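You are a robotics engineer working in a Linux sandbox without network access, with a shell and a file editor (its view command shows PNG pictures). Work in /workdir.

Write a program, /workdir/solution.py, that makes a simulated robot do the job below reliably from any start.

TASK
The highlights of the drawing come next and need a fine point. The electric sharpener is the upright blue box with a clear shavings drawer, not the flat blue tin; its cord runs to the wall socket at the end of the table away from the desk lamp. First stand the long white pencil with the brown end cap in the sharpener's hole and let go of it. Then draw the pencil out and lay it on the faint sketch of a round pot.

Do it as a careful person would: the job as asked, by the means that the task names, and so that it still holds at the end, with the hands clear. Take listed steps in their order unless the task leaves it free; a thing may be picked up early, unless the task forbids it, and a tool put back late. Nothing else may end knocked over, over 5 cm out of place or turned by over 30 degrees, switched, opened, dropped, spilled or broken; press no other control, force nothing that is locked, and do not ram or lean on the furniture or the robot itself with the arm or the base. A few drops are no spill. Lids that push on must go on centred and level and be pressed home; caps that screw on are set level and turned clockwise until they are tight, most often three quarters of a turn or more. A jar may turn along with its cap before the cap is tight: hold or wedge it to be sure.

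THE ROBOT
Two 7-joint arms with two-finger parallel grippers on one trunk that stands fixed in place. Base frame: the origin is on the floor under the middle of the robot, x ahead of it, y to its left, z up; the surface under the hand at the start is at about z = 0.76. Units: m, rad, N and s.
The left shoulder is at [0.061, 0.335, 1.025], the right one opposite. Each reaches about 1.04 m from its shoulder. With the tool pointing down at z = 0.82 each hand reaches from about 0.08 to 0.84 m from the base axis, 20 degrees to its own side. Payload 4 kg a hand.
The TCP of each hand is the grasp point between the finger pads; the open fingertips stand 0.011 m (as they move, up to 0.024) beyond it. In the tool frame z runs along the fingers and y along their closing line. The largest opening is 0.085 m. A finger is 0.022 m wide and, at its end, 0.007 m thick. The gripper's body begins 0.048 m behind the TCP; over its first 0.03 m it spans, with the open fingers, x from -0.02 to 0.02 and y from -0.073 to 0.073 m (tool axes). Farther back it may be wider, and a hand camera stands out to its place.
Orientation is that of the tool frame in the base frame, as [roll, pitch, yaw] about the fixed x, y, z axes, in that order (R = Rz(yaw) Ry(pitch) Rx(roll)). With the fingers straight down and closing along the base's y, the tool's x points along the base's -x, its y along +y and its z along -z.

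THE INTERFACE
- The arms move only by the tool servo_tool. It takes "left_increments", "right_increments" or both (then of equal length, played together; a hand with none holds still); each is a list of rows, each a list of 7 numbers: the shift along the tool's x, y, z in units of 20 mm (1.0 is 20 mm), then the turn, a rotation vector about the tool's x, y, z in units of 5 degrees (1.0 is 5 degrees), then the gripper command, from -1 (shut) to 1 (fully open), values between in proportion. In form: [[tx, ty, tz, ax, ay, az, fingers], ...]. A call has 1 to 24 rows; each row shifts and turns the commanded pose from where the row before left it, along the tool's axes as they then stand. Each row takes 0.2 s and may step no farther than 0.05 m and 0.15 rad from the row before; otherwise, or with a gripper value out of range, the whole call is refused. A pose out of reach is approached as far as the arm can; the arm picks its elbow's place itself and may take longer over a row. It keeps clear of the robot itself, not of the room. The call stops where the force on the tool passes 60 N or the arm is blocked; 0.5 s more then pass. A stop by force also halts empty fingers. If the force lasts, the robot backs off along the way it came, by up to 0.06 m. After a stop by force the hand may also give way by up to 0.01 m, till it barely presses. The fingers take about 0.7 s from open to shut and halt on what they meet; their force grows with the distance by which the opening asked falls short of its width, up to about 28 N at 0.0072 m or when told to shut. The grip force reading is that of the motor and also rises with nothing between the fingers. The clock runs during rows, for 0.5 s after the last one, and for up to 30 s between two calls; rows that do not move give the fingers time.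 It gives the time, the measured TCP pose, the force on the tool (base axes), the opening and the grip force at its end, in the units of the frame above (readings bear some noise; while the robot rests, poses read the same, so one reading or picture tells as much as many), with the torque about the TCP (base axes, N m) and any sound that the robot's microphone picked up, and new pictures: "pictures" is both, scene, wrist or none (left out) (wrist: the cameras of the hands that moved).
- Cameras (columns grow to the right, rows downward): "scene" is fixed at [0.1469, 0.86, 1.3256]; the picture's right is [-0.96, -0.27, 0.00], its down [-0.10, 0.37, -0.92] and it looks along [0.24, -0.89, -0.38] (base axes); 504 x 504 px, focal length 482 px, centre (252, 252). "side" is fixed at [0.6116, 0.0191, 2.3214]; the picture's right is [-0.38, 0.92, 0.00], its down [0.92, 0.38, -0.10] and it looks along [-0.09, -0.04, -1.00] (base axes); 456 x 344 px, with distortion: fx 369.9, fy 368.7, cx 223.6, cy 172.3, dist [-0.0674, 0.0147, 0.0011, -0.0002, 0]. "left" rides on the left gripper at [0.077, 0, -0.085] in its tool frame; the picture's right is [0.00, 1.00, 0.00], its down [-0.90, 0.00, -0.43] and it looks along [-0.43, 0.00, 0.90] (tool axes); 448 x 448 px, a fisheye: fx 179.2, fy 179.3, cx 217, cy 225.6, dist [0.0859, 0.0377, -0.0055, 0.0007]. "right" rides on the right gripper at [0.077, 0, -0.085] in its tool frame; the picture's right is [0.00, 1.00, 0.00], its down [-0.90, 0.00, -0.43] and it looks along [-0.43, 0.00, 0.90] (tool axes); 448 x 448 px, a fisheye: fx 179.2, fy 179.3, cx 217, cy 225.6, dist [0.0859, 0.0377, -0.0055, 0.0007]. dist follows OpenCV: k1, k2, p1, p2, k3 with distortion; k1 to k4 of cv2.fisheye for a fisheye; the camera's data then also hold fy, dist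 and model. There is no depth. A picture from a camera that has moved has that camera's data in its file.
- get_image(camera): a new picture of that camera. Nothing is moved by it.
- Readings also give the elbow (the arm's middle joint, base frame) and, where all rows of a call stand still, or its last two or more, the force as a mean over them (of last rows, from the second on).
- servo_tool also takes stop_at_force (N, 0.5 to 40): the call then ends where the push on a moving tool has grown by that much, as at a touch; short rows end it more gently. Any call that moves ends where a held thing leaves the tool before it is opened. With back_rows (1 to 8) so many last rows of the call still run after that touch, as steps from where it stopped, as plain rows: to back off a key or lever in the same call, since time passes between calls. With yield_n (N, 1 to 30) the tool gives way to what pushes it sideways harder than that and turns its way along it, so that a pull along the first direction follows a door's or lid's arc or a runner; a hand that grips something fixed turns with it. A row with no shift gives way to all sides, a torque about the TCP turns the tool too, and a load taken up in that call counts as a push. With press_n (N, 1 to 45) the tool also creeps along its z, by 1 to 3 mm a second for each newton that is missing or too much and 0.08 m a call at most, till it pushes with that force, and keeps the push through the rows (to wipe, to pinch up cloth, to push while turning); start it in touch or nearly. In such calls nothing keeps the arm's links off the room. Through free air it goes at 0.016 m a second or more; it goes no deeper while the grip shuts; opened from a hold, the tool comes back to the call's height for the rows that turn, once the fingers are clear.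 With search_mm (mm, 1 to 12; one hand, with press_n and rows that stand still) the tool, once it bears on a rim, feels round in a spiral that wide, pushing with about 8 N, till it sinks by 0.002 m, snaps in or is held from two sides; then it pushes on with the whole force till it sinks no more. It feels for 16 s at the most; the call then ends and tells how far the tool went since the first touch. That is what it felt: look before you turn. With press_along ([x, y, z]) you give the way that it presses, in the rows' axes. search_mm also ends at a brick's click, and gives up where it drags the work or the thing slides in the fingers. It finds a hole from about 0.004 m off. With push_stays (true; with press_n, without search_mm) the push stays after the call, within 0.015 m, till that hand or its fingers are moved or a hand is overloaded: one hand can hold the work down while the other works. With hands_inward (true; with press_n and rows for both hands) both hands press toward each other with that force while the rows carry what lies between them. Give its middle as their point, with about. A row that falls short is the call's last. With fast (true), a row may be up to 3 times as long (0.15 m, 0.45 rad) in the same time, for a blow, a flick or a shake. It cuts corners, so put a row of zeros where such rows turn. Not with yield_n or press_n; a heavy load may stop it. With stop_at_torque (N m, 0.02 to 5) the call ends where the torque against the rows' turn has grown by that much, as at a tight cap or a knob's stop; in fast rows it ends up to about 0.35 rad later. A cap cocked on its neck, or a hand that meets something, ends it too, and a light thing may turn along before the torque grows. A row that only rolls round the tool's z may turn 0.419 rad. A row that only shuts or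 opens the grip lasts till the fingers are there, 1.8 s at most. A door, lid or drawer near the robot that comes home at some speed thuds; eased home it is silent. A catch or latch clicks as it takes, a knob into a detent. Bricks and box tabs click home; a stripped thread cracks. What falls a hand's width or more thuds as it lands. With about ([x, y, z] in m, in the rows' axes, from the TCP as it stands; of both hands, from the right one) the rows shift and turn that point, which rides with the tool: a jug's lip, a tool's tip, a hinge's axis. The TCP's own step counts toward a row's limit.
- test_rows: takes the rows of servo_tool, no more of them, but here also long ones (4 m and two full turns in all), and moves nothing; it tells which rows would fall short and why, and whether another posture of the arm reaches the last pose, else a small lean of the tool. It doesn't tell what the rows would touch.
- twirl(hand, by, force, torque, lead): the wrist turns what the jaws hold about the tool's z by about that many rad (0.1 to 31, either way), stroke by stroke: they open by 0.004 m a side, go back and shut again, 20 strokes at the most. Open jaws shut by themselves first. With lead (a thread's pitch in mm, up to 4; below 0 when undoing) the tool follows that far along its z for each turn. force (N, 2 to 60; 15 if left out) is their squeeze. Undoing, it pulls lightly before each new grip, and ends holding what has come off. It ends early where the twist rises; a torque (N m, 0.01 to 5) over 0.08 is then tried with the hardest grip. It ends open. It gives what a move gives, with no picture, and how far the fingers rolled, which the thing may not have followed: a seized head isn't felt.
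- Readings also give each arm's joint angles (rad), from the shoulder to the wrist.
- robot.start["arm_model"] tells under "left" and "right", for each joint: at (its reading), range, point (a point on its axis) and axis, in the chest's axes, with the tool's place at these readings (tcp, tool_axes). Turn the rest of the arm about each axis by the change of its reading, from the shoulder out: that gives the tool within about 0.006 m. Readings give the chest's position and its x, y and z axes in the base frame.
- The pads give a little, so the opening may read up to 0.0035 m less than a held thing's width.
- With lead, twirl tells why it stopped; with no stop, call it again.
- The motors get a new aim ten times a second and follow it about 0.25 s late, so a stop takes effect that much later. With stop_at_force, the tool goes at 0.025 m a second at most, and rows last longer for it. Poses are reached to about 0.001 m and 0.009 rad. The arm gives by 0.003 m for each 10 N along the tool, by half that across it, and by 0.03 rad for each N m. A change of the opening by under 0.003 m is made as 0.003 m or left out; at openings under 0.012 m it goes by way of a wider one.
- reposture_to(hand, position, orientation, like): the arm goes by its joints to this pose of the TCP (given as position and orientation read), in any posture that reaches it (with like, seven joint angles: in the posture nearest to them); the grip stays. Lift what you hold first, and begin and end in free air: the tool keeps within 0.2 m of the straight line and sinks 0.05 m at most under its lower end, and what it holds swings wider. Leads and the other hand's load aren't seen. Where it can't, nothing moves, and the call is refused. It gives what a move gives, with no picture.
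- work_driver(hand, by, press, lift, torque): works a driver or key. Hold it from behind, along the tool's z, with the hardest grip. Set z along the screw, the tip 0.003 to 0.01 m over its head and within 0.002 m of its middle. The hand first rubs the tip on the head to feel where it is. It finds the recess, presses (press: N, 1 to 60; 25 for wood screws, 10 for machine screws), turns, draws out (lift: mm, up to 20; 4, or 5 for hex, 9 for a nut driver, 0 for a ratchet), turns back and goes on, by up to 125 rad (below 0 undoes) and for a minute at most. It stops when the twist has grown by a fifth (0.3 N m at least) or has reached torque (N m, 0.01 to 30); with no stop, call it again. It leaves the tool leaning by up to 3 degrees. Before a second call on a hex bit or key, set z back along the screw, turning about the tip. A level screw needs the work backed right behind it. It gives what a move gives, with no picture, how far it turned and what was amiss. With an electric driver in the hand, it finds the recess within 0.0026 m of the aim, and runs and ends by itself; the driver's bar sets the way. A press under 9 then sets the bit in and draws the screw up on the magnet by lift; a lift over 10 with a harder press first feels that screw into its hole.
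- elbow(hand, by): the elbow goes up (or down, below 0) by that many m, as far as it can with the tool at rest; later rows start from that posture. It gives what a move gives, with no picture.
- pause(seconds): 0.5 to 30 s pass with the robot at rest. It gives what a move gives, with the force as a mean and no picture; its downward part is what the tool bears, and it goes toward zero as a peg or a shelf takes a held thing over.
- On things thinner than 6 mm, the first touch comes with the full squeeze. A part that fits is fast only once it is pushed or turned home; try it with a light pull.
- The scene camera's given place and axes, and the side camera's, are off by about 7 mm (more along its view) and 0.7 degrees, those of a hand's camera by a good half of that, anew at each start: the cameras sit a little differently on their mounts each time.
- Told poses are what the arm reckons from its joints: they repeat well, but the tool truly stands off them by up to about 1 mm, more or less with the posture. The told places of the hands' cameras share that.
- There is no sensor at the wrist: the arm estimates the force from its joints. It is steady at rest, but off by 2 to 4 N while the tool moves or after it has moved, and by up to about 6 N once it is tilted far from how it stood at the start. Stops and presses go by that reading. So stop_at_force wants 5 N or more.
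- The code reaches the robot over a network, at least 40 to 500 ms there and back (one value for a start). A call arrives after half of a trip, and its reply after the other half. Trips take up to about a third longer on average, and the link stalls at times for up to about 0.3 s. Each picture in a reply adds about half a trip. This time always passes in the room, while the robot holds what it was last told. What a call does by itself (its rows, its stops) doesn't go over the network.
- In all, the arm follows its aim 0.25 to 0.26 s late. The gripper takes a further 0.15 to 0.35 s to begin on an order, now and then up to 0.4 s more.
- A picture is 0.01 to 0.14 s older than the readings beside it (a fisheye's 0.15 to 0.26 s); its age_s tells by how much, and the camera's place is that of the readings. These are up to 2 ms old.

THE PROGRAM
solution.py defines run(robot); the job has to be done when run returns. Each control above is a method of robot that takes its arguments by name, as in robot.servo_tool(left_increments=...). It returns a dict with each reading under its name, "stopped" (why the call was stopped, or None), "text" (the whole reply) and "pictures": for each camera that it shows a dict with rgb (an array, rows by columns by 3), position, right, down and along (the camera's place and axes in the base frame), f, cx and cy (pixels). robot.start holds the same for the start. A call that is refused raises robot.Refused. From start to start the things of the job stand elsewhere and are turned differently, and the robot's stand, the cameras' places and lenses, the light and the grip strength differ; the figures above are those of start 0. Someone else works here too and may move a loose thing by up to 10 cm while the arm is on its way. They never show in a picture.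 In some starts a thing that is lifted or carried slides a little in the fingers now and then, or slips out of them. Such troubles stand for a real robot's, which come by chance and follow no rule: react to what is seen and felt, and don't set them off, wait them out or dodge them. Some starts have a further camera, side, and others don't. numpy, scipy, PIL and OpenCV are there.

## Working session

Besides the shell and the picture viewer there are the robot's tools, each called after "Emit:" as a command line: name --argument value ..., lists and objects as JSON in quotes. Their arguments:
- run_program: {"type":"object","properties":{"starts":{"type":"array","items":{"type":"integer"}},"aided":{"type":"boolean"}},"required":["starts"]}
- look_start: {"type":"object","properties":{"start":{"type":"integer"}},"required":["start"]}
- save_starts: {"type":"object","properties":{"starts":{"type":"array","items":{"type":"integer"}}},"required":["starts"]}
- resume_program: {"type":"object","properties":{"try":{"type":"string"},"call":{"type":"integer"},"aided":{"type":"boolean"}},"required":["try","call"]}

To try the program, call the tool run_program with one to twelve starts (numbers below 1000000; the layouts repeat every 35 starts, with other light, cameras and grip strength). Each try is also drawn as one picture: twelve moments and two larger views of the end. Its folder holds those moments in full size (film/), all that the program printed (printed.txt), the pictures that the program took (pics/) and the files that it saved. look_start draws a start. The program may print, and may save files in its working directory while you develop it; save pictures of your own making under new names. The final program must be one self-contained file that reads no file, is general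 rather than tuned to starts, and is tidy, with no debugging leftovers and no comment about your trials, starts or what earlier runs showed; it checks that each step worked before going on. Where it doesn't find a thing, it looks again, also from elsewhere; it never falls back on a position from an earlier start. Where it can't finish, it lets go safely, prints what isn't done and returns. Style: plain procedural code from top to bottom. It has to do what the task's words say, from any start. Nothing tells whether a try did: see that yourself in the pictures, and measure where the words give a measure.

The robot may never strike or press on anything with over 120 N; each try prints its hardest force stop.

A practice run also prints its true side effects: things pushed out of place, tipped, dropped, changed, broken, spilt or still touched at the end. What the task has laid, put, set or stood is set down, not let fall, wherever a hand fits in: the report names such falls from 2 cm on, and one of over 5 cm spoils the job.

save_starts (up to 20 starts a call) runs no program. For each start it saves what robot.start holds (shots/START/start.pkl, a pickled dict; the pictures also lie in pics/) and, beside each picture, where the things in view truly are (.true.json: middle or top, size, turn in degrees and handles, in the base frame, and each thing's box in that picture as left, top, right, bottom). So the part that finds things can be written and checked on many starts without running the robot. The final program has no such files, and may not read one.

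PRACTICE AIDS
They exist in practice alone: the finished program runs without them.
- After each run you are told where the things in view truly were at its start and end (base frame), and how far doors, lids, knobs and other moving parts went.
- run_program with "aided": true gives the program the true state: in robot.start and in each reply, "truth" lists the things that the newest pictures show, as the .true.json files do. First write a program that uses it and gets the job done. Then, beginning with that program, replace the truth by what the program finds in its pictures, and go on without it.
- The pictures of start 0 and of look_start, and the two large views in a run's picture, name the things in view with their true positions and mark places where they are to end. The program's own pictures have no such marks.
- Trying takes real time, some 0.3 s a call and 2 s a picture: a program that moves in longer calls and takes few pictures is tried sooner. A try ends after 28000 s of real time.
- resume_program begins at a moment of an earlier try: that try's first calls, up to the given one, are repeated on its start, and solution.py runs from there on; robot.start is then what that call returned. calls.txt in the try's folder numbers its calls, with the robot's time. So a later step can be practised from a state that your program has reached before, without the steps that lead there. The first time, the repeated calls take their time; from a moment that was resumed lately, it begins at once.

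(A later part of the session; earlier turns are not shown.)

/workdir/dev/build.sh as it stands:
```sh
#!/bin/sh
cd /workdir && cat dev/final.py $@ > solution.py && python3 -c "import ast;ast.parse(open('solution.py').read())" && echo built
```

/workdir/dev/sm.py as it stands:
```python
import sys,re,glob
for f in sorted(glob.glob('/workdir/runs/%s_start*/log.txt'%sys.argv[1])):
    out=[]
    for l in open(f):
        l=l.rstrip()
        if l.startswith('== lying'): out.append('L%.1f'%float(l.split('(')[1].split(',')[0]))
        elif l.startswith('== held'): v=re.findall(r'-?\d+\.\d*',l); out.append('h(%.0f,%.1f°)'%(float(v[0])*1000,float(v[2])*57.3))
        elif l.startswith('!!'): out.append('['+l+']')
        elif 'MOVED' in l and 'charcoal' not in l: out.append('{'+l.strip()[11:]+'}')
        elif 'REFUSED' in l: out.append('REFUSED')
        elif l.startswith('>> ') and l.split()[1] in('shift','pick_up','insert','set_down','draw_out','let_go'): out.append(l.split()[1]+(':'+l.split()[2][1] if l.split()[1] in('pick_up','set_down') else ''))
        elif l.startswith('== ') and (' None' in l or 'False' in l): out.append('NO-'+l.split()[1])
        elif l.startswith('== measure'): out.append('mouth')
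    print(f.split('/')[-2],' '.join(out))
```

Emit:
run_program --starts '[140,141,142,143,144,145,146,147,148,149]'

```text
start 140: the program ran to its end; ended at 226 s after 101 calls; force stops 0; side effects: none; picture: runs/017_start140/film.png
truly, at the start (base frame, m): white charcoal pencil middle [0.255, -0.135, 0.764], turned -4.0 degrees; sharpener top [0.886, -0.376, 0.825], turned -61.0 degrees; pot sketch middle [0.652, 0.249, 0.76], its own corners [[0.509, 0.361, 0.76], [0.499, 0.151, 0.76], [0.796, 0.138, 0.76], [0.805, 0.347, 0.76]], 100% lying open; sponge middle [0.505, -0.41, 0.776]; sandpaper block middle [0.52, -0.17, 0.764], turned -70.0 degrees; thin paper stump middle [0.63, -0.295, 0.764], turned 5.0 degrees; hard charcoal pencil middle [0.64, -0.335, 0.763], turned -4.0 degrees; electric eraser middle [0.637, -0.39, 0.769], turned 0.0 degrees; small blending brush middle [0.64, -0.25, 0.764], turned -13.0 degrees; soft charcoal pencil middle [0.567, 0.075, 0.763], turned -170.0 degrees; vinyl eraser middle [0.61, -0.08, 0.766], turned 15.0 degrees; pencil pot middle [0.74, -0.41, 0.81], turned -90.0 degrees; medium charcoal pencil middle [0.6, 0.064, 0.763], turned -168.0 degrees; medium charcoal pencil middle [0.65, 0.083, 0.763], turned -168.0 degrees; soft charcoal pencil middle [0.657, 0.102, 0.763], turned -163.0 degrees; soft charcoal pencil middle [0.642, 0.046, 0.763], turned -170.0 degrees
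truly, at the end (base frame, m): white charcoal pencil middle [0.659, 0.25, 0.764], turned 64.0 degrees; sharpener top [0.886, -0.376, 0.825], turned -61.0 degrees; pot sketch middle [0.653, 0.25, 0.76], its own corners [[0.509, 0.361, 0.76], [0.5, 0.152, 0.76], [0.796, 0.138, 0.76], [0.806, 0.348, 0.76]], 100% lying open; sponge middle [0.505, -0.41, 0.776]; medium charcoal pencil middle [0.37, 0.4, 0.763], turned -90.0 degrees; electric eraser middle [0.637, -0.39, 0.769], turned 0.0 degrees; finished leaf study middle [0.615, 0.595, 0.76], its own corners [[0.461, 0.692, 0.76], [0.472, 0.482, 0.76], [0.769, 0.498, 0.762], [0.758, 0.707, 0.76]], 100% lying open; paper blending stump middle [0.29, 0.4, 0.766], turned -90.0 degrees; hard charcoal pencil middle [0.64, -0.335, 0.763], turned -4.0 degrees; pencil pot middle [0.74, -0.41, 0.81], turned -90.0 degrees; thin paper stump middle [0.63, -0.295, 0.764], turned 5.0 degrees; drawing board middle [0.58, -0.765, 0.809], turned -90.0 degrees; small blending brush middle [0.64, -0.25, 0.764], turned -13.0 degrees; sandpaper block middle [0.52, -0.17, 0.764], turned -70.0 degrees
truly, parts that move: electric eraser button slides from 0 (shut) to 2 (open) mm: -0 at the start, -0 to -0 on the way, -0 at the end; compass leg turns from 0 (shut) to 45 (open) degrees: 0 at the start, 0 to 0 on the way, 0 at the end; drawing board clip turns from 0 (shut) to 32 (open) degrees: -0 at the start, -0 to -0 on the way, -0 at the end; dial turns from 0 (shut) to 355 (open) degrees: 0 at the start, 0 to 0 on the way, 0 at the end
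Done: the pencil stood in the sharpener and now lies on the pot sketch.
time 226.2

start 141: the program ran to its end; ended at 229 s after 109 calls; force stops 0; side effects: none; picture: runs/017_start141/film.png
truly, at the start (base frame, m): white charcoal pencil middle [0.35, 0.098, 0.764], turned -90.0 degrees; sharpener top [0.903, -0.174, 0.825], turned 145.0 degrees; pot sketch middle [0.702, 0.299, 0.76], its own corners [[0.559, 0.411, 0.76], [0.549, 0.201, 0.76], [0.846, 0.188, 0.76], [0.855, 0.397, 0.76]], 100% lying open; medium charcoal pencil middle [0.42, 0.45, 0.763], turned -90.0 degrees; sandpaper block middle [0.57, -0.12, 0.764], turned -70.0 degrees; paper blending stump middle [0.34, 0.45, 0.766], turned -90.0 degrees; soft charcoal pencil middle [0.617, 0.125, 0.763], turned -170.0 degrees; vinyl eraser middle [0.66, -0.03, 0.766], turned 15.0 degrees; medium charcoal pencil middle [0.65, 0.114, 0.763], turned -168.0 degrees; sponge middle [0.555, -0.36, 0.776]; small blending brush middle [0.69, -0.2, 0.764], turned -13.0 degrees; thin paper stump middle [0.68, -0.245, 0.764], turned 5.0 degrees; soft charcoal pencil middle [0.707, 0.152, 0.763], turned -163.0 degrees; medium charcoal pencil middle [0.7, 0.133, 0.763], turned -168.0 degrees; soft charcoal pencil middle [0.723, 0.146, 0.763], turned -168.0 degrees; medium charcoal pencil middle [0.718, 0.121, 0.763], turned 12.0 degrees
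truly, at the end (base frame, m): white charcoal pencil middle [0.705, 0.304, 0.764], turned 131.0 degrees; sharpener top [0.903, -0.174, 0.825], turned 145.0 degrees; pot sketch middle [0.703, 0.299, 0.76], its own corners [[0.559, 0.411, 0.76], [0.55, 0.201, 0.76], [0.846, 0.188, 0.76], [0.856, 0.397, 0.76]], 100% lying open; medium charcoal pencil middle [0.42, 0.45, 0.763], turned -90.0 degrees; sponge middle [0.555, -0.36, 0.776]; paper blending stump middle [0.34, 0.45, 0.766], turned -90.0 degrees; drawing board middle [0.63, -0.715, 0.809], turned -90.0 degrees; electric eraser middle [0.687, -0.34, 0.769], turned 0.0 degrees; finished leaf study middle [0.665, 0.645, 0.76], its own corners [[0.511, 0.742, 0.76], [0.522, 0.532, 0.76], [0.819, 0.548, 0.762], [0.808, 0.757, 0.76]], 100% lying open; hard charcoal pencil middle [0.69, -0.285, 0.763], turned -4.0 degrees; pencil pot middle [0.79, -0.36, 0.81], turned -90.0 degrees; thin paper stump middle [0.68, -0.245, 0.764], turned 5.0 degrees
truly, parts that move: electric eraser button slides from 0 (shut) to 2 (open) mm: -0 at the start, -0 to -0 on the way, -0 at the end; compass leg turns from 0 (shut) to 45 (open) degrees: 0 at the start, 0 to 0 on the way, 0 at the end; dial turns from 0 (shut) to 355 (open) degrees: 0 at the start, 0 to 0 on the way, 0 at the end; fixative spray button slides from 0 (shut) to 6 (open) mm: -0 at the start, -0 to -0 on the way, -0 at the end
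Done: the pencil stood in the sharpener and now lies on the pot sketch.
time 229.2

start 142: the program ran to its end; ended at 246 s after 99 calls; force stops 0; side effects: none; picture: runs/017_start142/film.png
truly, at the start (base frame, m): white charcoal pencil middle [0.303, -0.225, 0.764], turned 6.0 degrees; sharpener top [0.852, -0.313, 0.825], turned -104.0 degrees; pot sketch middle [0.652, 0.199, 0.76], its own corners [[0.509, 0.311, 0.76], [0.499, 0.101, 0.76], [0.796, 0.088, 0.76], [0.805, 0.297, 0.76]], 100% lying open; sponge middle [0.505, -0.46, 0.776]; electric eraser middle [0.637, -0.44, 0.769], turned 0.0 degrees; hard charcoal pencil middle [0.64, -0.385, 0.763], turned -4.0 degrees; electric eraser button middle [0.653, -0.44, 0.779], slid to -0.0 (shut 0.0, open 0.002); thin paper stump middle [0.63, -0.345, 0.764], turned 5.0 degrees; sandpaper block middle [0.52, -0.22, 0.764], turned -70.0 degrees; small blending brush middle [0.64, -0.3, 0.764], turned -13.0 degrees; pencil pot middle [0.74, -0.46, 0.81], turned -90.0 degrees; vinyl eraser middle [0.61, -0.13, 0.766], turned 15.0 degrees; soft charcoal pencil middle [0.567, 0.025, 0.763], turned -170.0 degrees; medium charcoal pencil middle [0.6, 0.014, 0.763], turned -168.0 degrees; shavings tray middle [0.819, -0.305, 0.787], turned -104.0 degrees; electric pencil sharpener middle [0.84, -0.31, 0.812], turned -104.0 degrees
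truly, at the end (base frame, m): white charcoal pencil middle [0.654, 0.2, 0.764], turned 62.0 degrees; sharpener top [0.852, -0.313, 0.825], turned -104.0 degrees; pot sketch middle [0.653, 0.2, 0.76], its own corners [[0.509, 0.311, 0.76], [0.5, 0.101, 0.76], [0.797, 0.089, 0.76], [0.806, 0.299, 0.76]], 100% lying open; sponge middle [0.505, -0.46, 0.776]; electric eraser middle [0.637, -0.44, 0.769], turned 0.0 degrees; electric eraser button middle [0.653, -0.44, 0.779], slid to -0.0 (shut 0.0, open 0.002); finished leaf study middle [0.615, 0.545, 0.76], its own corners [[0.461, 0.642, 0.76], [0.472, 0.432, 0.76], [0.769, 0.448, 0.762], [0.758, 0.657, 0.76]], 100% lying open; medium charcoal pencil middle [0.37, 0.35, 0.763], turned -90.0 degrees; hard charcoal pencil middle [0.64, -0.385, 0.763], turned -4.0 degrees; thin paper stump middle [0.63, -0.345, 0.764], turned 5.0 degrees; pencil pot middle [0.74, -0.46, 0.81], turned -90.0 degrees; paper blending stump middle [0.29, 0.35, 0.766], turned -90.0 degrees; small blending brush middle [0.64, -0.3, 0.764], turned -13.0 degrees; sandpaper block middle [0.52, -0.22, 0.764], turned -70.0 degrees; lamp shade middle [0.671, 0.85, 1.165], turned to 0.0 degrees (shut 0.0, open -40.0); drawing board middle [0.58, -0.815, 0.809], turned -90.0 degrees
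truly, parts that move: electric eraser button slides from 0 (shut) to 2 (open) mm: -0 at the start, -0 to -0 on the way, -0 at the end; lamp shade turns from 0 (shut) to -40 (open) degrees: 0 at the start, 0 to 0 on the way, 0 at the end; compass leg turns from 0 (shut) to 45 (open) degrees: 0 at the start, 0 to 0 on the way, 0 at the end; dial turns from 0 (shut) to 355 (open) degrees: 0 at the start, 0 to 0 on the way, 0 at the end
Done: the pencil stood in the sharpener and now lies on the pot sketch.
time 244.9

start 143: the program ran to its end; ended at 171 s after 73 calls; force stops 0; side effects: none; picture: runs/017_start143/film.png
truly, at the start (base frame, m): white charcoal pencil middle [0.521, -0.071, 0.764], turned 174.0 degrees; sharpener top [0.969, -0.311, 0.825], turned 166.0 degrees; pot sketch middle [0.652, 0.199, 0.76], its own corners [[0.509, 0.311, 0.76], [0.499, 0.101, 0.76], [0.796, 0.088, 0.76], [0.805, 0.297, 0.76]], 100% lying open; sandpaper block middle [0.52, -0.22, 0.764], turned -70.0 degrees; small blending brush middle [0.64, -0.3, 0.764], turned -13.0 degrees; vinyl eraser middle [0.61, -0.13, 0.766], turned 15.0 degrees; thin paper stump middle [0.63, -0.345, 0.764], turned 5.0 degrees; soft charcoal pencil middle [0.567, 0.025, 0.763], turned -170.0 degrees; sponge middle [0.505, -0.46, 0.776]; hard charcoal pencil middle [0.64, -0.385, 0.763], turned -4.0 degrees; medium charcoal pencil middle [0.6, 0.014, 0.763], turned -168.0 degrees; electric eraser middle [0.637, -0.44, 0.769], turned 0.0 degrees; electric eraser button middle [0.653, -0.44, 0.779], slid to -0.0 (shut 0.0, open 0.002); medium charcoal pencil middle [0.65, 0.033, 0.763], turned -168.0 degrees; soft charcoal pencil middle [0.657, 0.052, 0.763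], turned -163.0 degrees; soft charcoal pencil middle [0.642, -0.004, 0.763], turned -170.0 degrees
truly, at the end (base frame, m): white charcoal pencil middle [0.653, 0.204, 0.764], turned 62.0 degrees; sharpener top [0.969, -0.311, 0.825], turned 166.0 degrees; pot sketch middle [0.653, 0.199, 0.76], its own corners [[0.509, 0.311, 0.76], [0.5, 0.101, 0.76], [0.796, 0.088, 0.76], [0.806, 0.298, 0.76]], 100% lying open; sponge middle [0.505, -0.46, 0.776]; electric eraser middle [0.637, -0.44, 0.769], turned 0.0 degrees; electric eraser button middle [0.653, -0.44, 0.779], slid to -0.0 (shut 0.0, open 0.002); finished leaf study middle [0.615, 0.545, 0.76], its own corners [[0.461, 0.642, 0.76], [0.472, 0.432, 0.76], [0.769, 0.448, 0.762], [0.758, 0.657, 0.76]], 100% lying open; medium charcoal pencil middle [0.37, 0.35, 0.763], turned -90.0 degrees; hard charcoal pencil middle [0.64, -0.385, 0.763], turned -4.0 degrees; thin paper stump middle [0.63, -0.345, 0.764], turned 5.0 degrees; pencil pot middle [0.74, -0.46, 0.81], turned -90.0 degrees; paper blending stump middle [0.29, 0.35, 0.766], turned -90.0 degrees; small blending brush middle [0.64, -0.3, 0.764], turned -13.0 degrees; sandpaper block middle [0.52, -0.22, 0.764], turned -70.0 degrees; drawing board middle [0.58, -0.815, 0.809], turned -90.0 degrees
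truly, parts that move: electric eraser button slides from 0 (shut) to 2 (open) mm: -0 at the start, -0 to -0 on the way, -0 at the end; compass leg turns from 0 (shut) to 45 (open) degrees: 0 at the start, 0 to 0 on the way, 0 at the end; dial turns from 0 (shut) to 355 (open) degrees: 0 at the start, 0 to 0 on the way, 0 at the end
Done: the pencil stood in the sharpener and now lies on the pot sketch.
time 170.2

start 144: the program ran to its end; ended at 166 s after 74 calls; force stops 0; side effects: none; picture: runs/017_start144/film.png
truly, at the start (base frame, m): white charcoal pencil middle [0.412, -0.242, 0.764], turned 123.0 degrees; sharpener top [0.998, -0.437, 0.825], turned 177.0 degrees; pot sketch middle [0.652, 0.199, 0.76], its own corners [[0.509, 0.311, 0.76], [0.499, 0.101, 0.76], [0.796, 0.088, 0.76], [0.805, 0.297, 0.76]], 100% lying open; sandpaper block middle [0.52, -0.22, 0.764], turned -70.0 degrees; sponge middle [0.505, -0.46, 0.776]; soft charcoal pencil middle [0.567, 0.025, 0.763], turned -170.0 degrees; medium charcoal pencil middle [0.6, 0.014, 0.763], turned -168.0 degrees; thin paper stump middle [0.63, -0.345, 0.764], turned 5.0 degrees; small blending brush middle [0.64, -0.3, 0.764], turned -13.0 degrees; hard charcoal pencil middle [0.64, -0.385, 0.763], turned -4.0 degrees; electric eraser middle [0.637, -0.44, 0.769], turned 0.0 degrees; medium charcoal pencil middle [0.65, 0.033, 0.763], turned -168.0 degrees; soft charcoal pencil middle [0.642, -0.004, 0.763], turned -170.0 degrees; soft charcoal pencil middle [0.657, 0.052, 0.763], turned -163.0 degrees; medium charcoal pencil middle [0.668, 0.021, 0.763], turned 12.0 degrees; soft charcoal pencil middle [0.673, 0.046, 0.763], turned -168.0 degrees
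truly, at the end (base frame, m): white charcoal pencil middle [0.654, 0.202, 0.764], turned 62.0 degrees; sharpener top [0.998, -0.437, 0.825], turned 177.0 degrees; pot sketch middle [0.653, 0.2, 0.76], its own corners [[0.509, 0.311, 0.76], [0.5, 0.101, 0.76], [0.796, 0.088, 0.76], [0.805, 0.298, 0.76]], 100% lying open; sponge middle [0.505, -0.46, 0.776]; electric eraser middle [0.637, -0.44, 0.769], turned 0.0 degrees; finished leaf study middle [0.615, 0.545, 0.76], its own corners [[0.461, 0.642, 0.76], [0.472, 0.432, 0.76], [0.769, 0.448, 0.762], [0.758, 0.657, 0.76]], 100% lying open; medium charcoal pencil middle [0.37, 0.35, 0.763], turned -90.0 degrees; hard charcoal pencil middle [0.64, -0.385, 0.763], turned -4.0 degrees; thin paper stump middle [0.63, -0.345, 0.764], turned 5.0 degrees; pencil pot middle [0.74, -0.46, 0.81], turned -90.0 degrees; paper blending stump middle [0.29, 0.35, 0.766], turned -90.0 degrees; small blending brush middle [0.64, -0.3, 0.764], turned -13.0 degrees; sandpaper block middle [0.52, -0.22, 0.764], turned -70.0 degrees; lamp shade middle [0.671, 0.85, 1.165], turned to 0.0 degrees (shut 0.0, open -40.0); drawing board middle [0.58, -0.815, 0.809], turned -90.0 degrees
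truly, parts that move: lamp shade turns from 0 (shut) to -40 (open) degrees: 0 at the start, 0 to 0 on the way, 0 at the end; compass leg turns from 0 (shut) to 45 (open) degrees: 0 at the start, 0 to 0 on the way, 0 at the end; electric eraser button slides from 0 (shut) to 2 (open) mm: -0 at the start, -0 to -0 on the way, -0 at the end; pastel box lid turns from 0 (shut) to 105 (open) degrees: -0 at the start, -0 to -0 on the way, -0 at the end; dial turns from 0 (shut) to 355 (open) degrees: 0 at the start, 0 to 0 on the way, 0 at the end
Done: the pencil stood in the sharpener and now lies on the pot sketch.
time 166.3

start 145: the program ran to its end; ended at 272 s after 112 calls; force stops 0; side effects: none; picture: runs/017_start145/film.png
truly, at the start (base frame, m): white charcoal pencil middle [0.258, 0.079, 0.764], turned -40.0 degrees; sharpener top [0.959, -0.385, 0.825], turned -142.0 degrees; pot sketch middle [0.652, 0.299, 0.76], its own corners [[0.509, 0.411, 0.76], [0.499, 0.201, 0.76], [0.796, 0.188, 0.76], [0.805, 0.397, 0.76]], 100% lying open; soft charcoal pencil middle [0.567, 0.125, 0.763], turned -170.0 degrees; medium charcoal pencil middle [0.6, 0.114, 0.763], turned -168.0 degrees; soft charcoal pencil middle [0.657, 0.152, 0.763], turned -163.0 degrees; medium charcoal pencil middle [0.65, 0.133, 0.763], turned -168.0 degrees; soft charcoal pencil middle [0.673, 0.146, 0.763], turned -168.0 degrees; medium charcoal pencil middle [0.668, 0.121, 0.763], turned 12.0 degrees; sandpaper block middle [0.52, -0.12, 0.764], turned -70.0 degrees; soft charcoal pencil middle [0.642, 0.096, 0.763], turned -170.0 degrees; medium charcoal pencil middle [0.37, 0.45, 0.763], turned -90.0 degrees; sponge middle [0.505, -0.36, 0.776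]; paper blending stump middle [0.29, 0.45, 0.766], turned -90.0 degrees; large blending brush middle [0.729, 0.105, 0.764], turned 48.0 degrees; thin paper stump middle [0.63, -0.245, 0.764], turned 5.0 degrees
truly, at the end (base frame, m): white charcoal pencil middle [0.655, 0.301, 0.764], turned 67.0 degrees; sharpener top [0.959, -0.385, 0.825], turned -142.0 degrees; pot sketch middle [0.653, 0.3, 0.76], its own corners [[0.509, 0.411, 0.76], [0.5, 0.201, 0.76], [0.797, 0.188, 0.76], [0.806, 0.398, 0.76]], 100% lying open; sponge middle [0.505, -0.36, 0.776]; medium charcoal pencil middle [0.37, 0.45, 0.763], turned -90.0 degrees; paper blending stump middle [0.29, 0.45, 0.766], turned -90.0 degrees; electric eraser middle [0.637, -0.34, 0.769], turned 0.0 degrees; drawing board middle [0.58, -0.715, 0.809], turned -90.0 degrees; finished leaf study middle [0.615, 0.645, 0.76], its own corners [[0.461, 0.742, 0.76], [0.472, 0.532, 0.76], [0.769, 0.548, 0.762], [0.758, 0.757, 0.76]], 100% lying open; pencil pot middle [0.74, -0.36, 0.81], turned -90.0 degrees; hard charcoal pencil middle [0.64, -0.285, 0.763], turned -4.0 degrees; thin paper stump middle [0.63, -0.245, 0.764], turned 5.0 degrees; drawing board clip middle [0.722, -0.715, 0.814], turned to -0.0 degrees (shut 0.0, open 32.0)
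truly, parts that move: electric eraser button slides from 0 (shut) to 2 (open) mm: -0 at the start, -0 to -0 on the way, -0 at the end; compass leg turns from 0 (shut) to 45 (open) degrees: 0 at the start, 0 to 0 on the way, 0 at the end; drawing board clip turns from 0 (shut) to 32 (open) degrees: -0 at the start, -0 to -0 on the way, -0 at the end; pastel box lid turns from 0 (shut) to 105 (open) degrees: -0 at the start, -0 to -0 on the way, -0 at the end; dial turns from 0 (shut) to 355 (open) degrees: 0 at the start, 0 to 0 on the way, 0 at the end
Done: the pencil stood in the sharpener and now lies on the pot sketch.
time 271.9

start 146: the program ran to its end; ended at 169 s after 74 calls; force stops 0; side effects: none; picture: runs/017_start146/film.png
truly, at the start (base frame, m): white charcoal pencil middle [0.287, -0.18, 0.764], turned -75.0 degrees; sharpener top [0.971, -0.287, 0.825], turned -128.0 degrees; pot sketch middle [0.652, 0.249, 0.76], its own corners [[0.509, 0.361, 0.76], [0.499, 0.151, 0.76], [0.796, 0.138, 0.76], [0.805, 0.347, 0.76]], 100% lying open; soft charcoal pencil middle [0.567, 0.075, 0.763], turned -170.0 degrees; medium charcoal pencil middle [0.6, 0.064, 0.763], turned -168.0 degrees; soft charcoal pencil middle [0.657, 0.102, 0.763], turned -163.0 degrees; medium charcoal pencil middle [0.65, 0.083, 0.763], turned -168.0 degrees; soft charcoal pencil middle [0.673, 0.096, 0.763], turned -168.0 degrees; medium charcoal pencil middle [0.668, 0.071, 0.763], turned 12.0 degrees; soft charcoal pencil middle [0.642, 0.046, 0.763], turned -170.0 degrees; large blending brush middle [0.729, 0.055, 0.764], turned 48.0 degrees; medium charcoal pencil middle [0.37, 0.4, 0.763], turned -90.0 degrees; vinyl eraser middle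 [0.61, -0.08, 0.766], turned 15.0 degrees; sandpaper block middle [0.52, -0.17, 0.764], turned -70.0 degrees; sponge middle [0.505, -0.41, 0.776]; paper blending stump middle [0.29, 0.4, 0.766], turned -90.0 degrees
truly, at the end (base frame, m): white charcoal pencil middle [0.657, 0.255, 0.764], turned 64.0 degrees; sharpener top [0.971, -0.287, 0.825], turned -128.0 degrees; pot sketch middle [0.654, 0.251, 0.76], its own corners [[0.51, 0.363, 0.76], [0.501, 0.153, 0.76], [0.798, 0.14, 0.76], [0.806, 0.35, 0.76]], 100% lying open; sponge middle [0.505, -0.41, 0.776]; medium charcoal pencil middle [0.37, 0.4, 0.763], turned -90.0 degrees; electric eraser middle [0.637, -0.39, 0.769], turned 0.0 degrees; finished leaf study middle [0.615, 0.595, 0.76], its own corners [[0.461, 0.692, 0.76], [0.472, 0.482, 0.76], [0.769, 0.498, 0.762], [0.758, 0.707, 0.76]], 100% lying open; paper blending stump middle [0.29, 0.4, 0.766], turned -90.0 degrees; hard charcoal pencil middle [0.64, -0.335, 0.763], turned -4.0 degrees; pencil pot middle [0.74, -0.41, 0.81], turned -90.0 degrees; thin paper stump middle [0.63, -0.295, 0.764], turned 5.0 degrees; drawing board middle [0.58, -0.765, 0.809], turned -90.0 degrees; small blending brush middle [0.64, -0.25, 0.764], turned -13.0 degrees; sandpaper block middle [0.52, -0.17, 0.764], turned -70.0 degrees
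truly, parts that move: electric eraser button slides from 0 (shut) to 2 (open) mm: -0 at the start, -0 to -0 on the way, -0 at the end; compass leg turns from 0 (shut) to 45 (open) degrees: 0 at the start, 0 to 0 on the way, 0 at the end; dial turns from 0 (shut) to 355 (open) degrees: 0 at the start, 0 to 0 on the way, 0 at the end
Done: the pencil stood in the sharpener and now lies on the pot sketch.
time 168.3

start 147: the program ran to its end; ended at 186 s after 76 calls; force stops 0; side effects: none; picture: runs/017_start147/film.png
truly, at the start (base frame, m): white charcoal pencil middle [0.47, -0.045, 0.764], turned 12.0 degrees; sharpener top [0.981, -0.305, 0.825], turned -148.0 degrees; pot sketch middle [0.652, 0.249, 0.76], its own corners [[0.509, 0.361, 0.76], [0.499, 0.151, 0.76], [0.796, 0.138, 0.76], [0.805, 0.348, 0.76]], 100% lying open; sandpaper block middle [0.52, -0.17, 0.764], turned -70.0 degrees; small blending brush middle [0.64, -0.25, 0.764], turned -13.0 degrees; vinyl eraser middle [0.61, -0.08, 0.766], turned 15.0 degrees; thin paper stump middle [0.63, -0.295, 0.764], turned 5.0 degrees; hard charcoal pencil middle [0.64, -0.335, 0.763], turned -4.0 degrees; sponge middle [0.505, -0.41, 0.776]; electric eraser middle [0.637, -0.39, 0.769], turned 0.0 degrees; soft charcoal pencil middle [0.567, 0.075, 0.763], turned -170.0 degrees; medium charcoal pencil middle [0.37, 0.4, 0.763], turned -90.0 degrees; medium charcoal pencil middle [0.6, 0.065, 0.763], turned -168.0 degrees; soft charcoal pencil middle [0.642, 0.046, 0.763], turned -170.0 degrees; pencil pot middle [0.74, -0.41, 0.81], turned -90.0 degrees; compass leg middle [0.77, -0.085, 0.763], turned to 0.0 degrees (shut 0.0, open 45.0)
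truly, at the end (base frame, m): white charcoal pencil middle [0.656, 0.251, 0.764], turned 64.0 degrees; sharpener top [0.981, -0.305, 0.825], turned -148.0 degrees; pot sketch middle [0.652, 0.249, 0.76], its own corners [[0.509, 0.361, 0.76], [0.499, 0.151, 0.76], [0.796, 0.138, 0.76], [0.806, 0.347, 0.76]], 100% lying open; sponge middle [0.505, -0.41, 0.776]; medium charcoal pencil middle [0.37, 0.4, 0.763], turned -90.0 degrees; electric eraser middle [0.637, -0.39, 0.769], turned 0.0 degrees; finished leaf study middle [0.615, 0.595, 0.76], its own corners [[0.461, 0.692, 0.76], [0.472, 0.482, 0.76], [0.769, 0.498, 0.762], [0.758, 0.708, 0.76]], 100% lying open; paper blending stump middle [0.29, 0.4, 0.766], turned -90.0 degrees; hard charcoal pencil middle [0.64, -0.335, 0.763], turned -4.0 degrees; pencil pot middle [0.74, -0.41, 0.81], turned -90.0 degrees; thin paper stump middle [0.63, -0.295, 0.764], turned 5.0 degrees; drawing board middle [0.58, -0.765, 0.809], turned -90.0 degrees; small blending brush middle [0.64, -0.25, 0.764], turned -13.0 degrees; sandpaper block middle [0.52, -0.17, 0.764], turned -70.0 degrees
truly, parts that move: compass leg turns from 0 (shut) to 45 (open) degrees: 0 at the start, 0 to 0 on the way, 0 at the end; electric eraser button slides from 0 (shut) to 2 (open) mm: -0 at the start, -0 to -0 on the way, -0 at the end; dial turns from 0 (shut) to 355 (open) degrees: 0 at the start, 0 to 0 on the way, 0 at the end
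Done: the pencil stood in the sharpener and now lies on the pot sketch.
time 185.9

start 148: the program ran to its end; ended at 248 s after 111 calls; force stops 0; side effects: none; picture: runs/017_start148/film.png
truly, at the start (base frame, m): white charcoal pencil middle [0.314, 0.105, 0.764], turned -69.0 degrees; sharpener top [0.947, -0.384, 0.825], turned -9.0 degrees; pot sketch middle [0.652, 0.299, 0.76], its own corners [[0.509, 0.411, 0.76], [0.499, 0.201, 0.76], [0.796, 0.188, 0.76], [0.805, 0.398, 0.76]], 100% lying open; sandpaper block middle [0.52, -0.12, 0.764], turned -70.0 degrees; soft charcoal pencil middle [0.567, 0.125, 0.763], turned -170.0 degrees; medium charcoal pencil middle [0.6, 0.115, 0.763], turned -168.0 degrees; sponge middle [0.505, -0.36, 0.776]; soft charcoal pencil middle [0.642, 0.096, 0.763], turned -170.0 degrees; medium charcoal pencil middle [0.65, 0.133, 0.763], turned -168.0 degrees; soft charcoal pencil middle [0.657, 0.152, 0.763], turned -163.0 degrees; medium charcoal pencil middle [0.668, 0.121, 0.763], turned 12.0 degrees; vinyl eraser middle [0.61, -0.03, 0.766], turned 15.0 degrees; thin paper stump middle [0.63, -0.245, 0.764], turned 5.0 degrees; small blending brush middle [0.64, -0.2, 0.764], turned -13.0 degrees; soft charcoal pencil middle [0.673, 0.146, 0.763], turned -168.0 degrees; hard charcoal pencil middle [0.64, -0.285, 0.763], turned -4.0 degrees
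truly, at the end (base frame, m): white charcoal pencil middle [0.653, 0.301, 0.764], turned 66.0 degrees; sharpener top [0.947, -0.384, 0.825], turned -9.0 degrees; pot sketch middle [0.652, 0.299, 0.76], its own corners [[0.508, 0.41, 0.76], [0.499, 0.2, 0.76], [0.796, 0.187, 0.76], [0.805, 0.397, 0.76]], 100% lying open; sponge middle [0.505, -0.36, 0.776]; medium charcoal pencil middle [0.37, 0.45, 0.763], turned -90.0 degrees; paper blending stump middle [0.29, 0.45, 0.766], turned -90.0 degrees; electric eraser middle [0.637, -0.34, 0.769], turned 0.0 degrees; drawing board middle [0.58, -0.715, 0.809], turned -90.0 degrees; finished leaf study middle [0.615, 0.645, 0.76], its own corners [[0.461, 0.742, 0.76], [0.472, 0.532, 0.76], [0.769, 0.548, 0.762], [0.758, 0.758, 0.76]], 100% lying open; pencil pot middle [0.74, -0.36, 0.81], turned -90.0 degrees; hard charcoal pencil middle [0.64, -0.285, 0.763], turned -4.0 degrees; thin paper stump middle [0.63, -0.245, 0.764], turned 5.0 degrees; drawing board clip middle [0.722, -0.715, 0.814], turned to -0.0 degrees (shut 0.0, open 32.0)
truly, parts that move: electric eraser button slides from 0 (shut) to 2 (open) mm: -0 at the start, -0 to -0 on the way, -0 at the end; compass leg turns from 0 (shut) to 45 (open) degrees: 0 at the start, 0 to 0 on the way, 0 at the end; drawing board clip turns from 0 (shut) to 32 (open) degrees: -0 at the start, -0 to -0 on the way, -0 at the end; pastel box lid turns from 0 (shut) to 105 (open) degrees: -0 at the start, -0 to -0 on the way, -0 at the end; dial turns from 0 (shut) to 355 (open) degrees: 0 at the start, 0 to 0 on the way, 0 at the end
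Done: the pencil stood in the sharpener and now lies on the pot sketch.
time 247.4

start 149: the program ran to its end; ended at 166 s after 73 calls; force stops 0; side effects: none; picture: runs/017_start149/film.png
truly, at the start (base frame, m): white charcoal pencil middle [0.397, -0.246, 0.764], turned 164.0 degrees; sharpener top [0.972, -0.355, 0.825], turned 156.0 degrees; pot sketch middle [0.702, 0.249, 0.76], its own corners [[0.559, 0.361, 0.76], [0.549, 0.151, 0.76], [0.846, 0.138, 0.76], [0.855, 0.347, 0.76]], 100% lying open; sandpaper block middle [0.57, -0.17, 0.764], turned -70.0 degrees; sponge middle [0.555, -0.41, 0.776]; soft charcoal pencil middle [0.617, 0.075, 0.763], turned -170.0 degrees; medium charcoal pencil middle [0.65, 0.064, 0.763], turned -168.0 degrees; thin paper stump middle [0.68, -0.295, 0.764], turned 5.0 degrees; small blending brush middle [0.69, -0.25, 0.764], turned -13.0 degrees; hard charcoal pencil middle [0.69, -0.335, 0.763], turned -4.0 degrees; electric eraser middle [0.687, -0.39, 0.769], turned 0.0 degrees; soft charcoal pencil middle [0.692, 0.046, 0.763], turned -170.0 degrees; medium charcoal pencil middle [0.7, 0.083, 0.763], turned -168.0 degrees; soft charcoal pencil middle [0.707, 0.102, 0.763], turned -163.0 degrees; medium charcoal pencil middle [0.718, 0.071, 0.763], turned 12.0 degrees; vinyl eraser middle [0.66, -0.08, 0.766], turned 15.0 degrees
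truly, at the end (base frame, m): white charcoal pencil middle [0.701, 0.25, 0.764], turned 62.0 degrees; sharpener top [0.972, -0.355, 0.825], turned 156.0 degrees; pot sketch middle [0.702, 0.249, 0.76], its own corners [[0.558, 0.361, 0.76], [0.549, 0.151, 0.76], [0.845, 0.137, 0.76], [0.855, 0.347, 0.76]], 100% lying open; sponge middle [0.555, -0.41, 0.776]; medium charcoal pencil middle [0.42, 0.4, 0.763], turned -90.0 degrees; paper blending stump middle [0.34, 0.4, 0.766], turned -90.0 degrees; electric eraser middle [0.687, -0.39, 0.769], turned 0.0 degrees; finished leaf study middle [0.665, 0.595, 0.76], its own corners [[0.511, 0.692, 0.76], [0.522, 0.482, 0.76], [0.819, 0.498, 0.762], [0.808, 0.707, 0.76]], 100% lying open; hard charcoal pencil middle [0.69, -0.335, 0.763], turned -4.0 degrees; thin paper stump middle [0.68, -0.295, 0.764], turned 5.0 degrees; pencil pot middle [0.79, -0.41, 0.81], turned -90.0 degrees; drawing board middle [0.63, -0.765, 0.809], turned -90.0 degrees; sandpaper block middle [0.57, -0.17, 0.764], turned -70.0 degrees; small blending brush middle [0.69, -0.25, 0.764], turned -13.0 degrees
truly, parts that move: electric eraser button slides from 0 (shut) to 2 (open) mm: -0 at the start, -0 to -0 on the way, -0 at the end; compass leg turns from 0 (shut) to 45 (open) degrees: 0 at the start, 0 to 0 on the way, 0 at the end; drawing board clip turns from 0 (shut) to 32 (open) degrees: -0 at the start, -0 to -0 on the way, -0 at the end; dial turns from 0 (shut) to 355 (open) degrees: 0 at the start, 0 to 0 on the way, 0 at the end
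Done: the pencil stood in the sharpener and now lies on the pot sketch.
time 165.3
```

```bash
cd /workdir; python3 dev/sm.py 017; grep -h "Setback" runs/017_*/printed.txt
```

```text
017_start140 L5.9 shift pick_up:r L9.8 L7.9 set_down:r L6.7 mouth pick_up:r L7.1 L8.6 insert h(-109,0.0°) draw_out set_down:r L8.2
017_start141 L7.0 mouth pick_up:r L10.1 L10.3 insert h(-106,1.2°) draw_out set_down:r L12.6 shift pick_up:l L11.1 L10.0 set_down:l L7.0
017_start142 L5.5 shift pick_up:r L10.6 L8.3 set_down:r L8.5 mouth pick_up:r L7.4 L9.6 insert h(-106,1.2°) draw_out set_down:r L9.6
017_start143 L7.0 mouth pick_up:r L8.6 L8.7 insert h(-108,0.5°) draw_out set_down:r L8.9
017_start144 L5.2 mouth pick_up:r L13.1 L9.7 insert h(-109,0.6°) draw_out set_down:r L8.7
017_start145 L5.2 shift pick_up:l L9.8 L9.2 set_down:l L8.9 mouth pick_up:r L10.5 L9.6 insert h(-108,0.5°) draw_out set_down:r L8.1
017_start146 L7.6 mouth pick_up:r L13.4 L7.0 insert h(-109,0.2°) draw_out set_down:r L7.7
017_start147 L7.3 mouth pick_up:r L12.1 L10.8 insert h(-106,1.0°) draw_out set_down:r L7.4
017_start148 L6.3 shift pick_up:l L9.8 L6.3 set_down:l L8.4 mouth pick_up:r L11.2 L7.4 insert h(-104,1.8°) draw_out set_down:r L7.0
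017_start149 L4.4 mouth pick_up:r L9.0 L9.2 insert h(-110,5.0°) draw_out set_down:r L9.0
```

View /workdir/runs/017_start143/film.png

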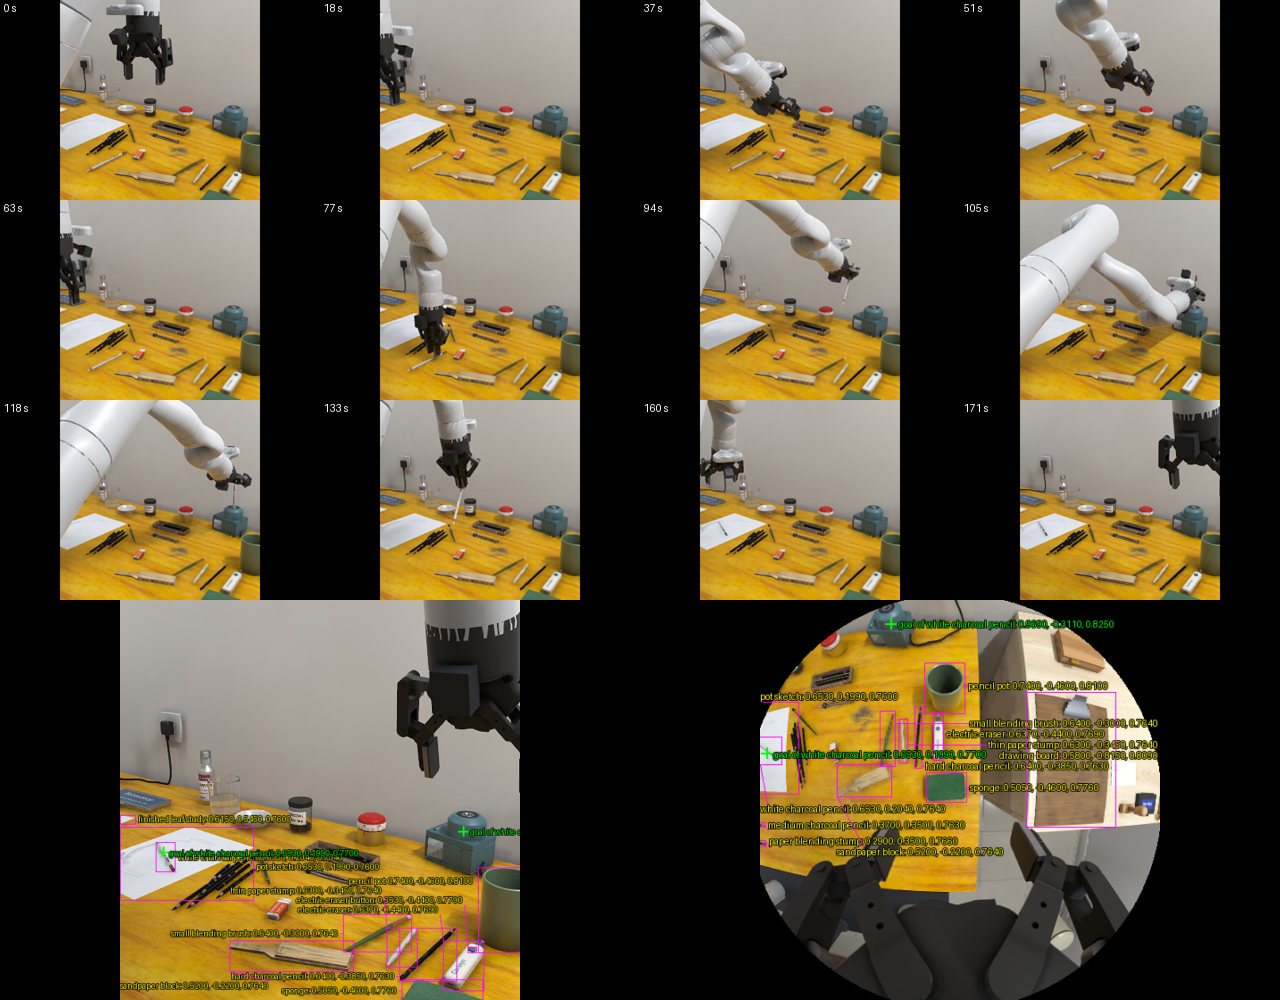

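```bash
cd /workdir; dev/build.sh; cmp solution.py dev/final.py && echo same; python3 - <<'E'
import ast,re,collections
src=open('solution.py').read(); t=ast.parse(src)
loads=collections.Counter(n.id for n in ast.walk(t) if isinstance(n,ast.Name) and isinstance(n.ctx,ast.Load))
defs=[]
for n in t.body:
    if isinstance(n,(ast.FunctionDef,ast.ClassDef)): defs.append(n.name)
    elif isinstance(n,ast.Assign): defs+=[x.id for tg in n.targets for x in ast.walk(tg) if isinstance(x,ast.Name)]
    elif isinstance(n,(ast.Import,ast.ImportFrom)): defs+=[a.asname or a.name for a in n.names]
print('unused top-level:',[d for d in defs if not loads[d]])
for f in ast.walk(t):
    if isinstance(f,ast.FunctionDef):
        st={n.id for n in ast.walk(f) if isinstance(n,ast.Name) and isinstance(n.ctx,ast.Store)}|{a.arg for a in f.args.args}
        ld={n.id for n in ast.walk(f) if isinstance(n,ast.Name) and isinstance(n.ctx,ast.Load)}
        if st-ld-{'_'}: print(f.name,st-ld-{'_'})
print(re.findall(r'open\(|truth|pickle|imwrite|trial|start \d',src))
E
```

```text
built
same
unused top-level: ['run']
[]
```

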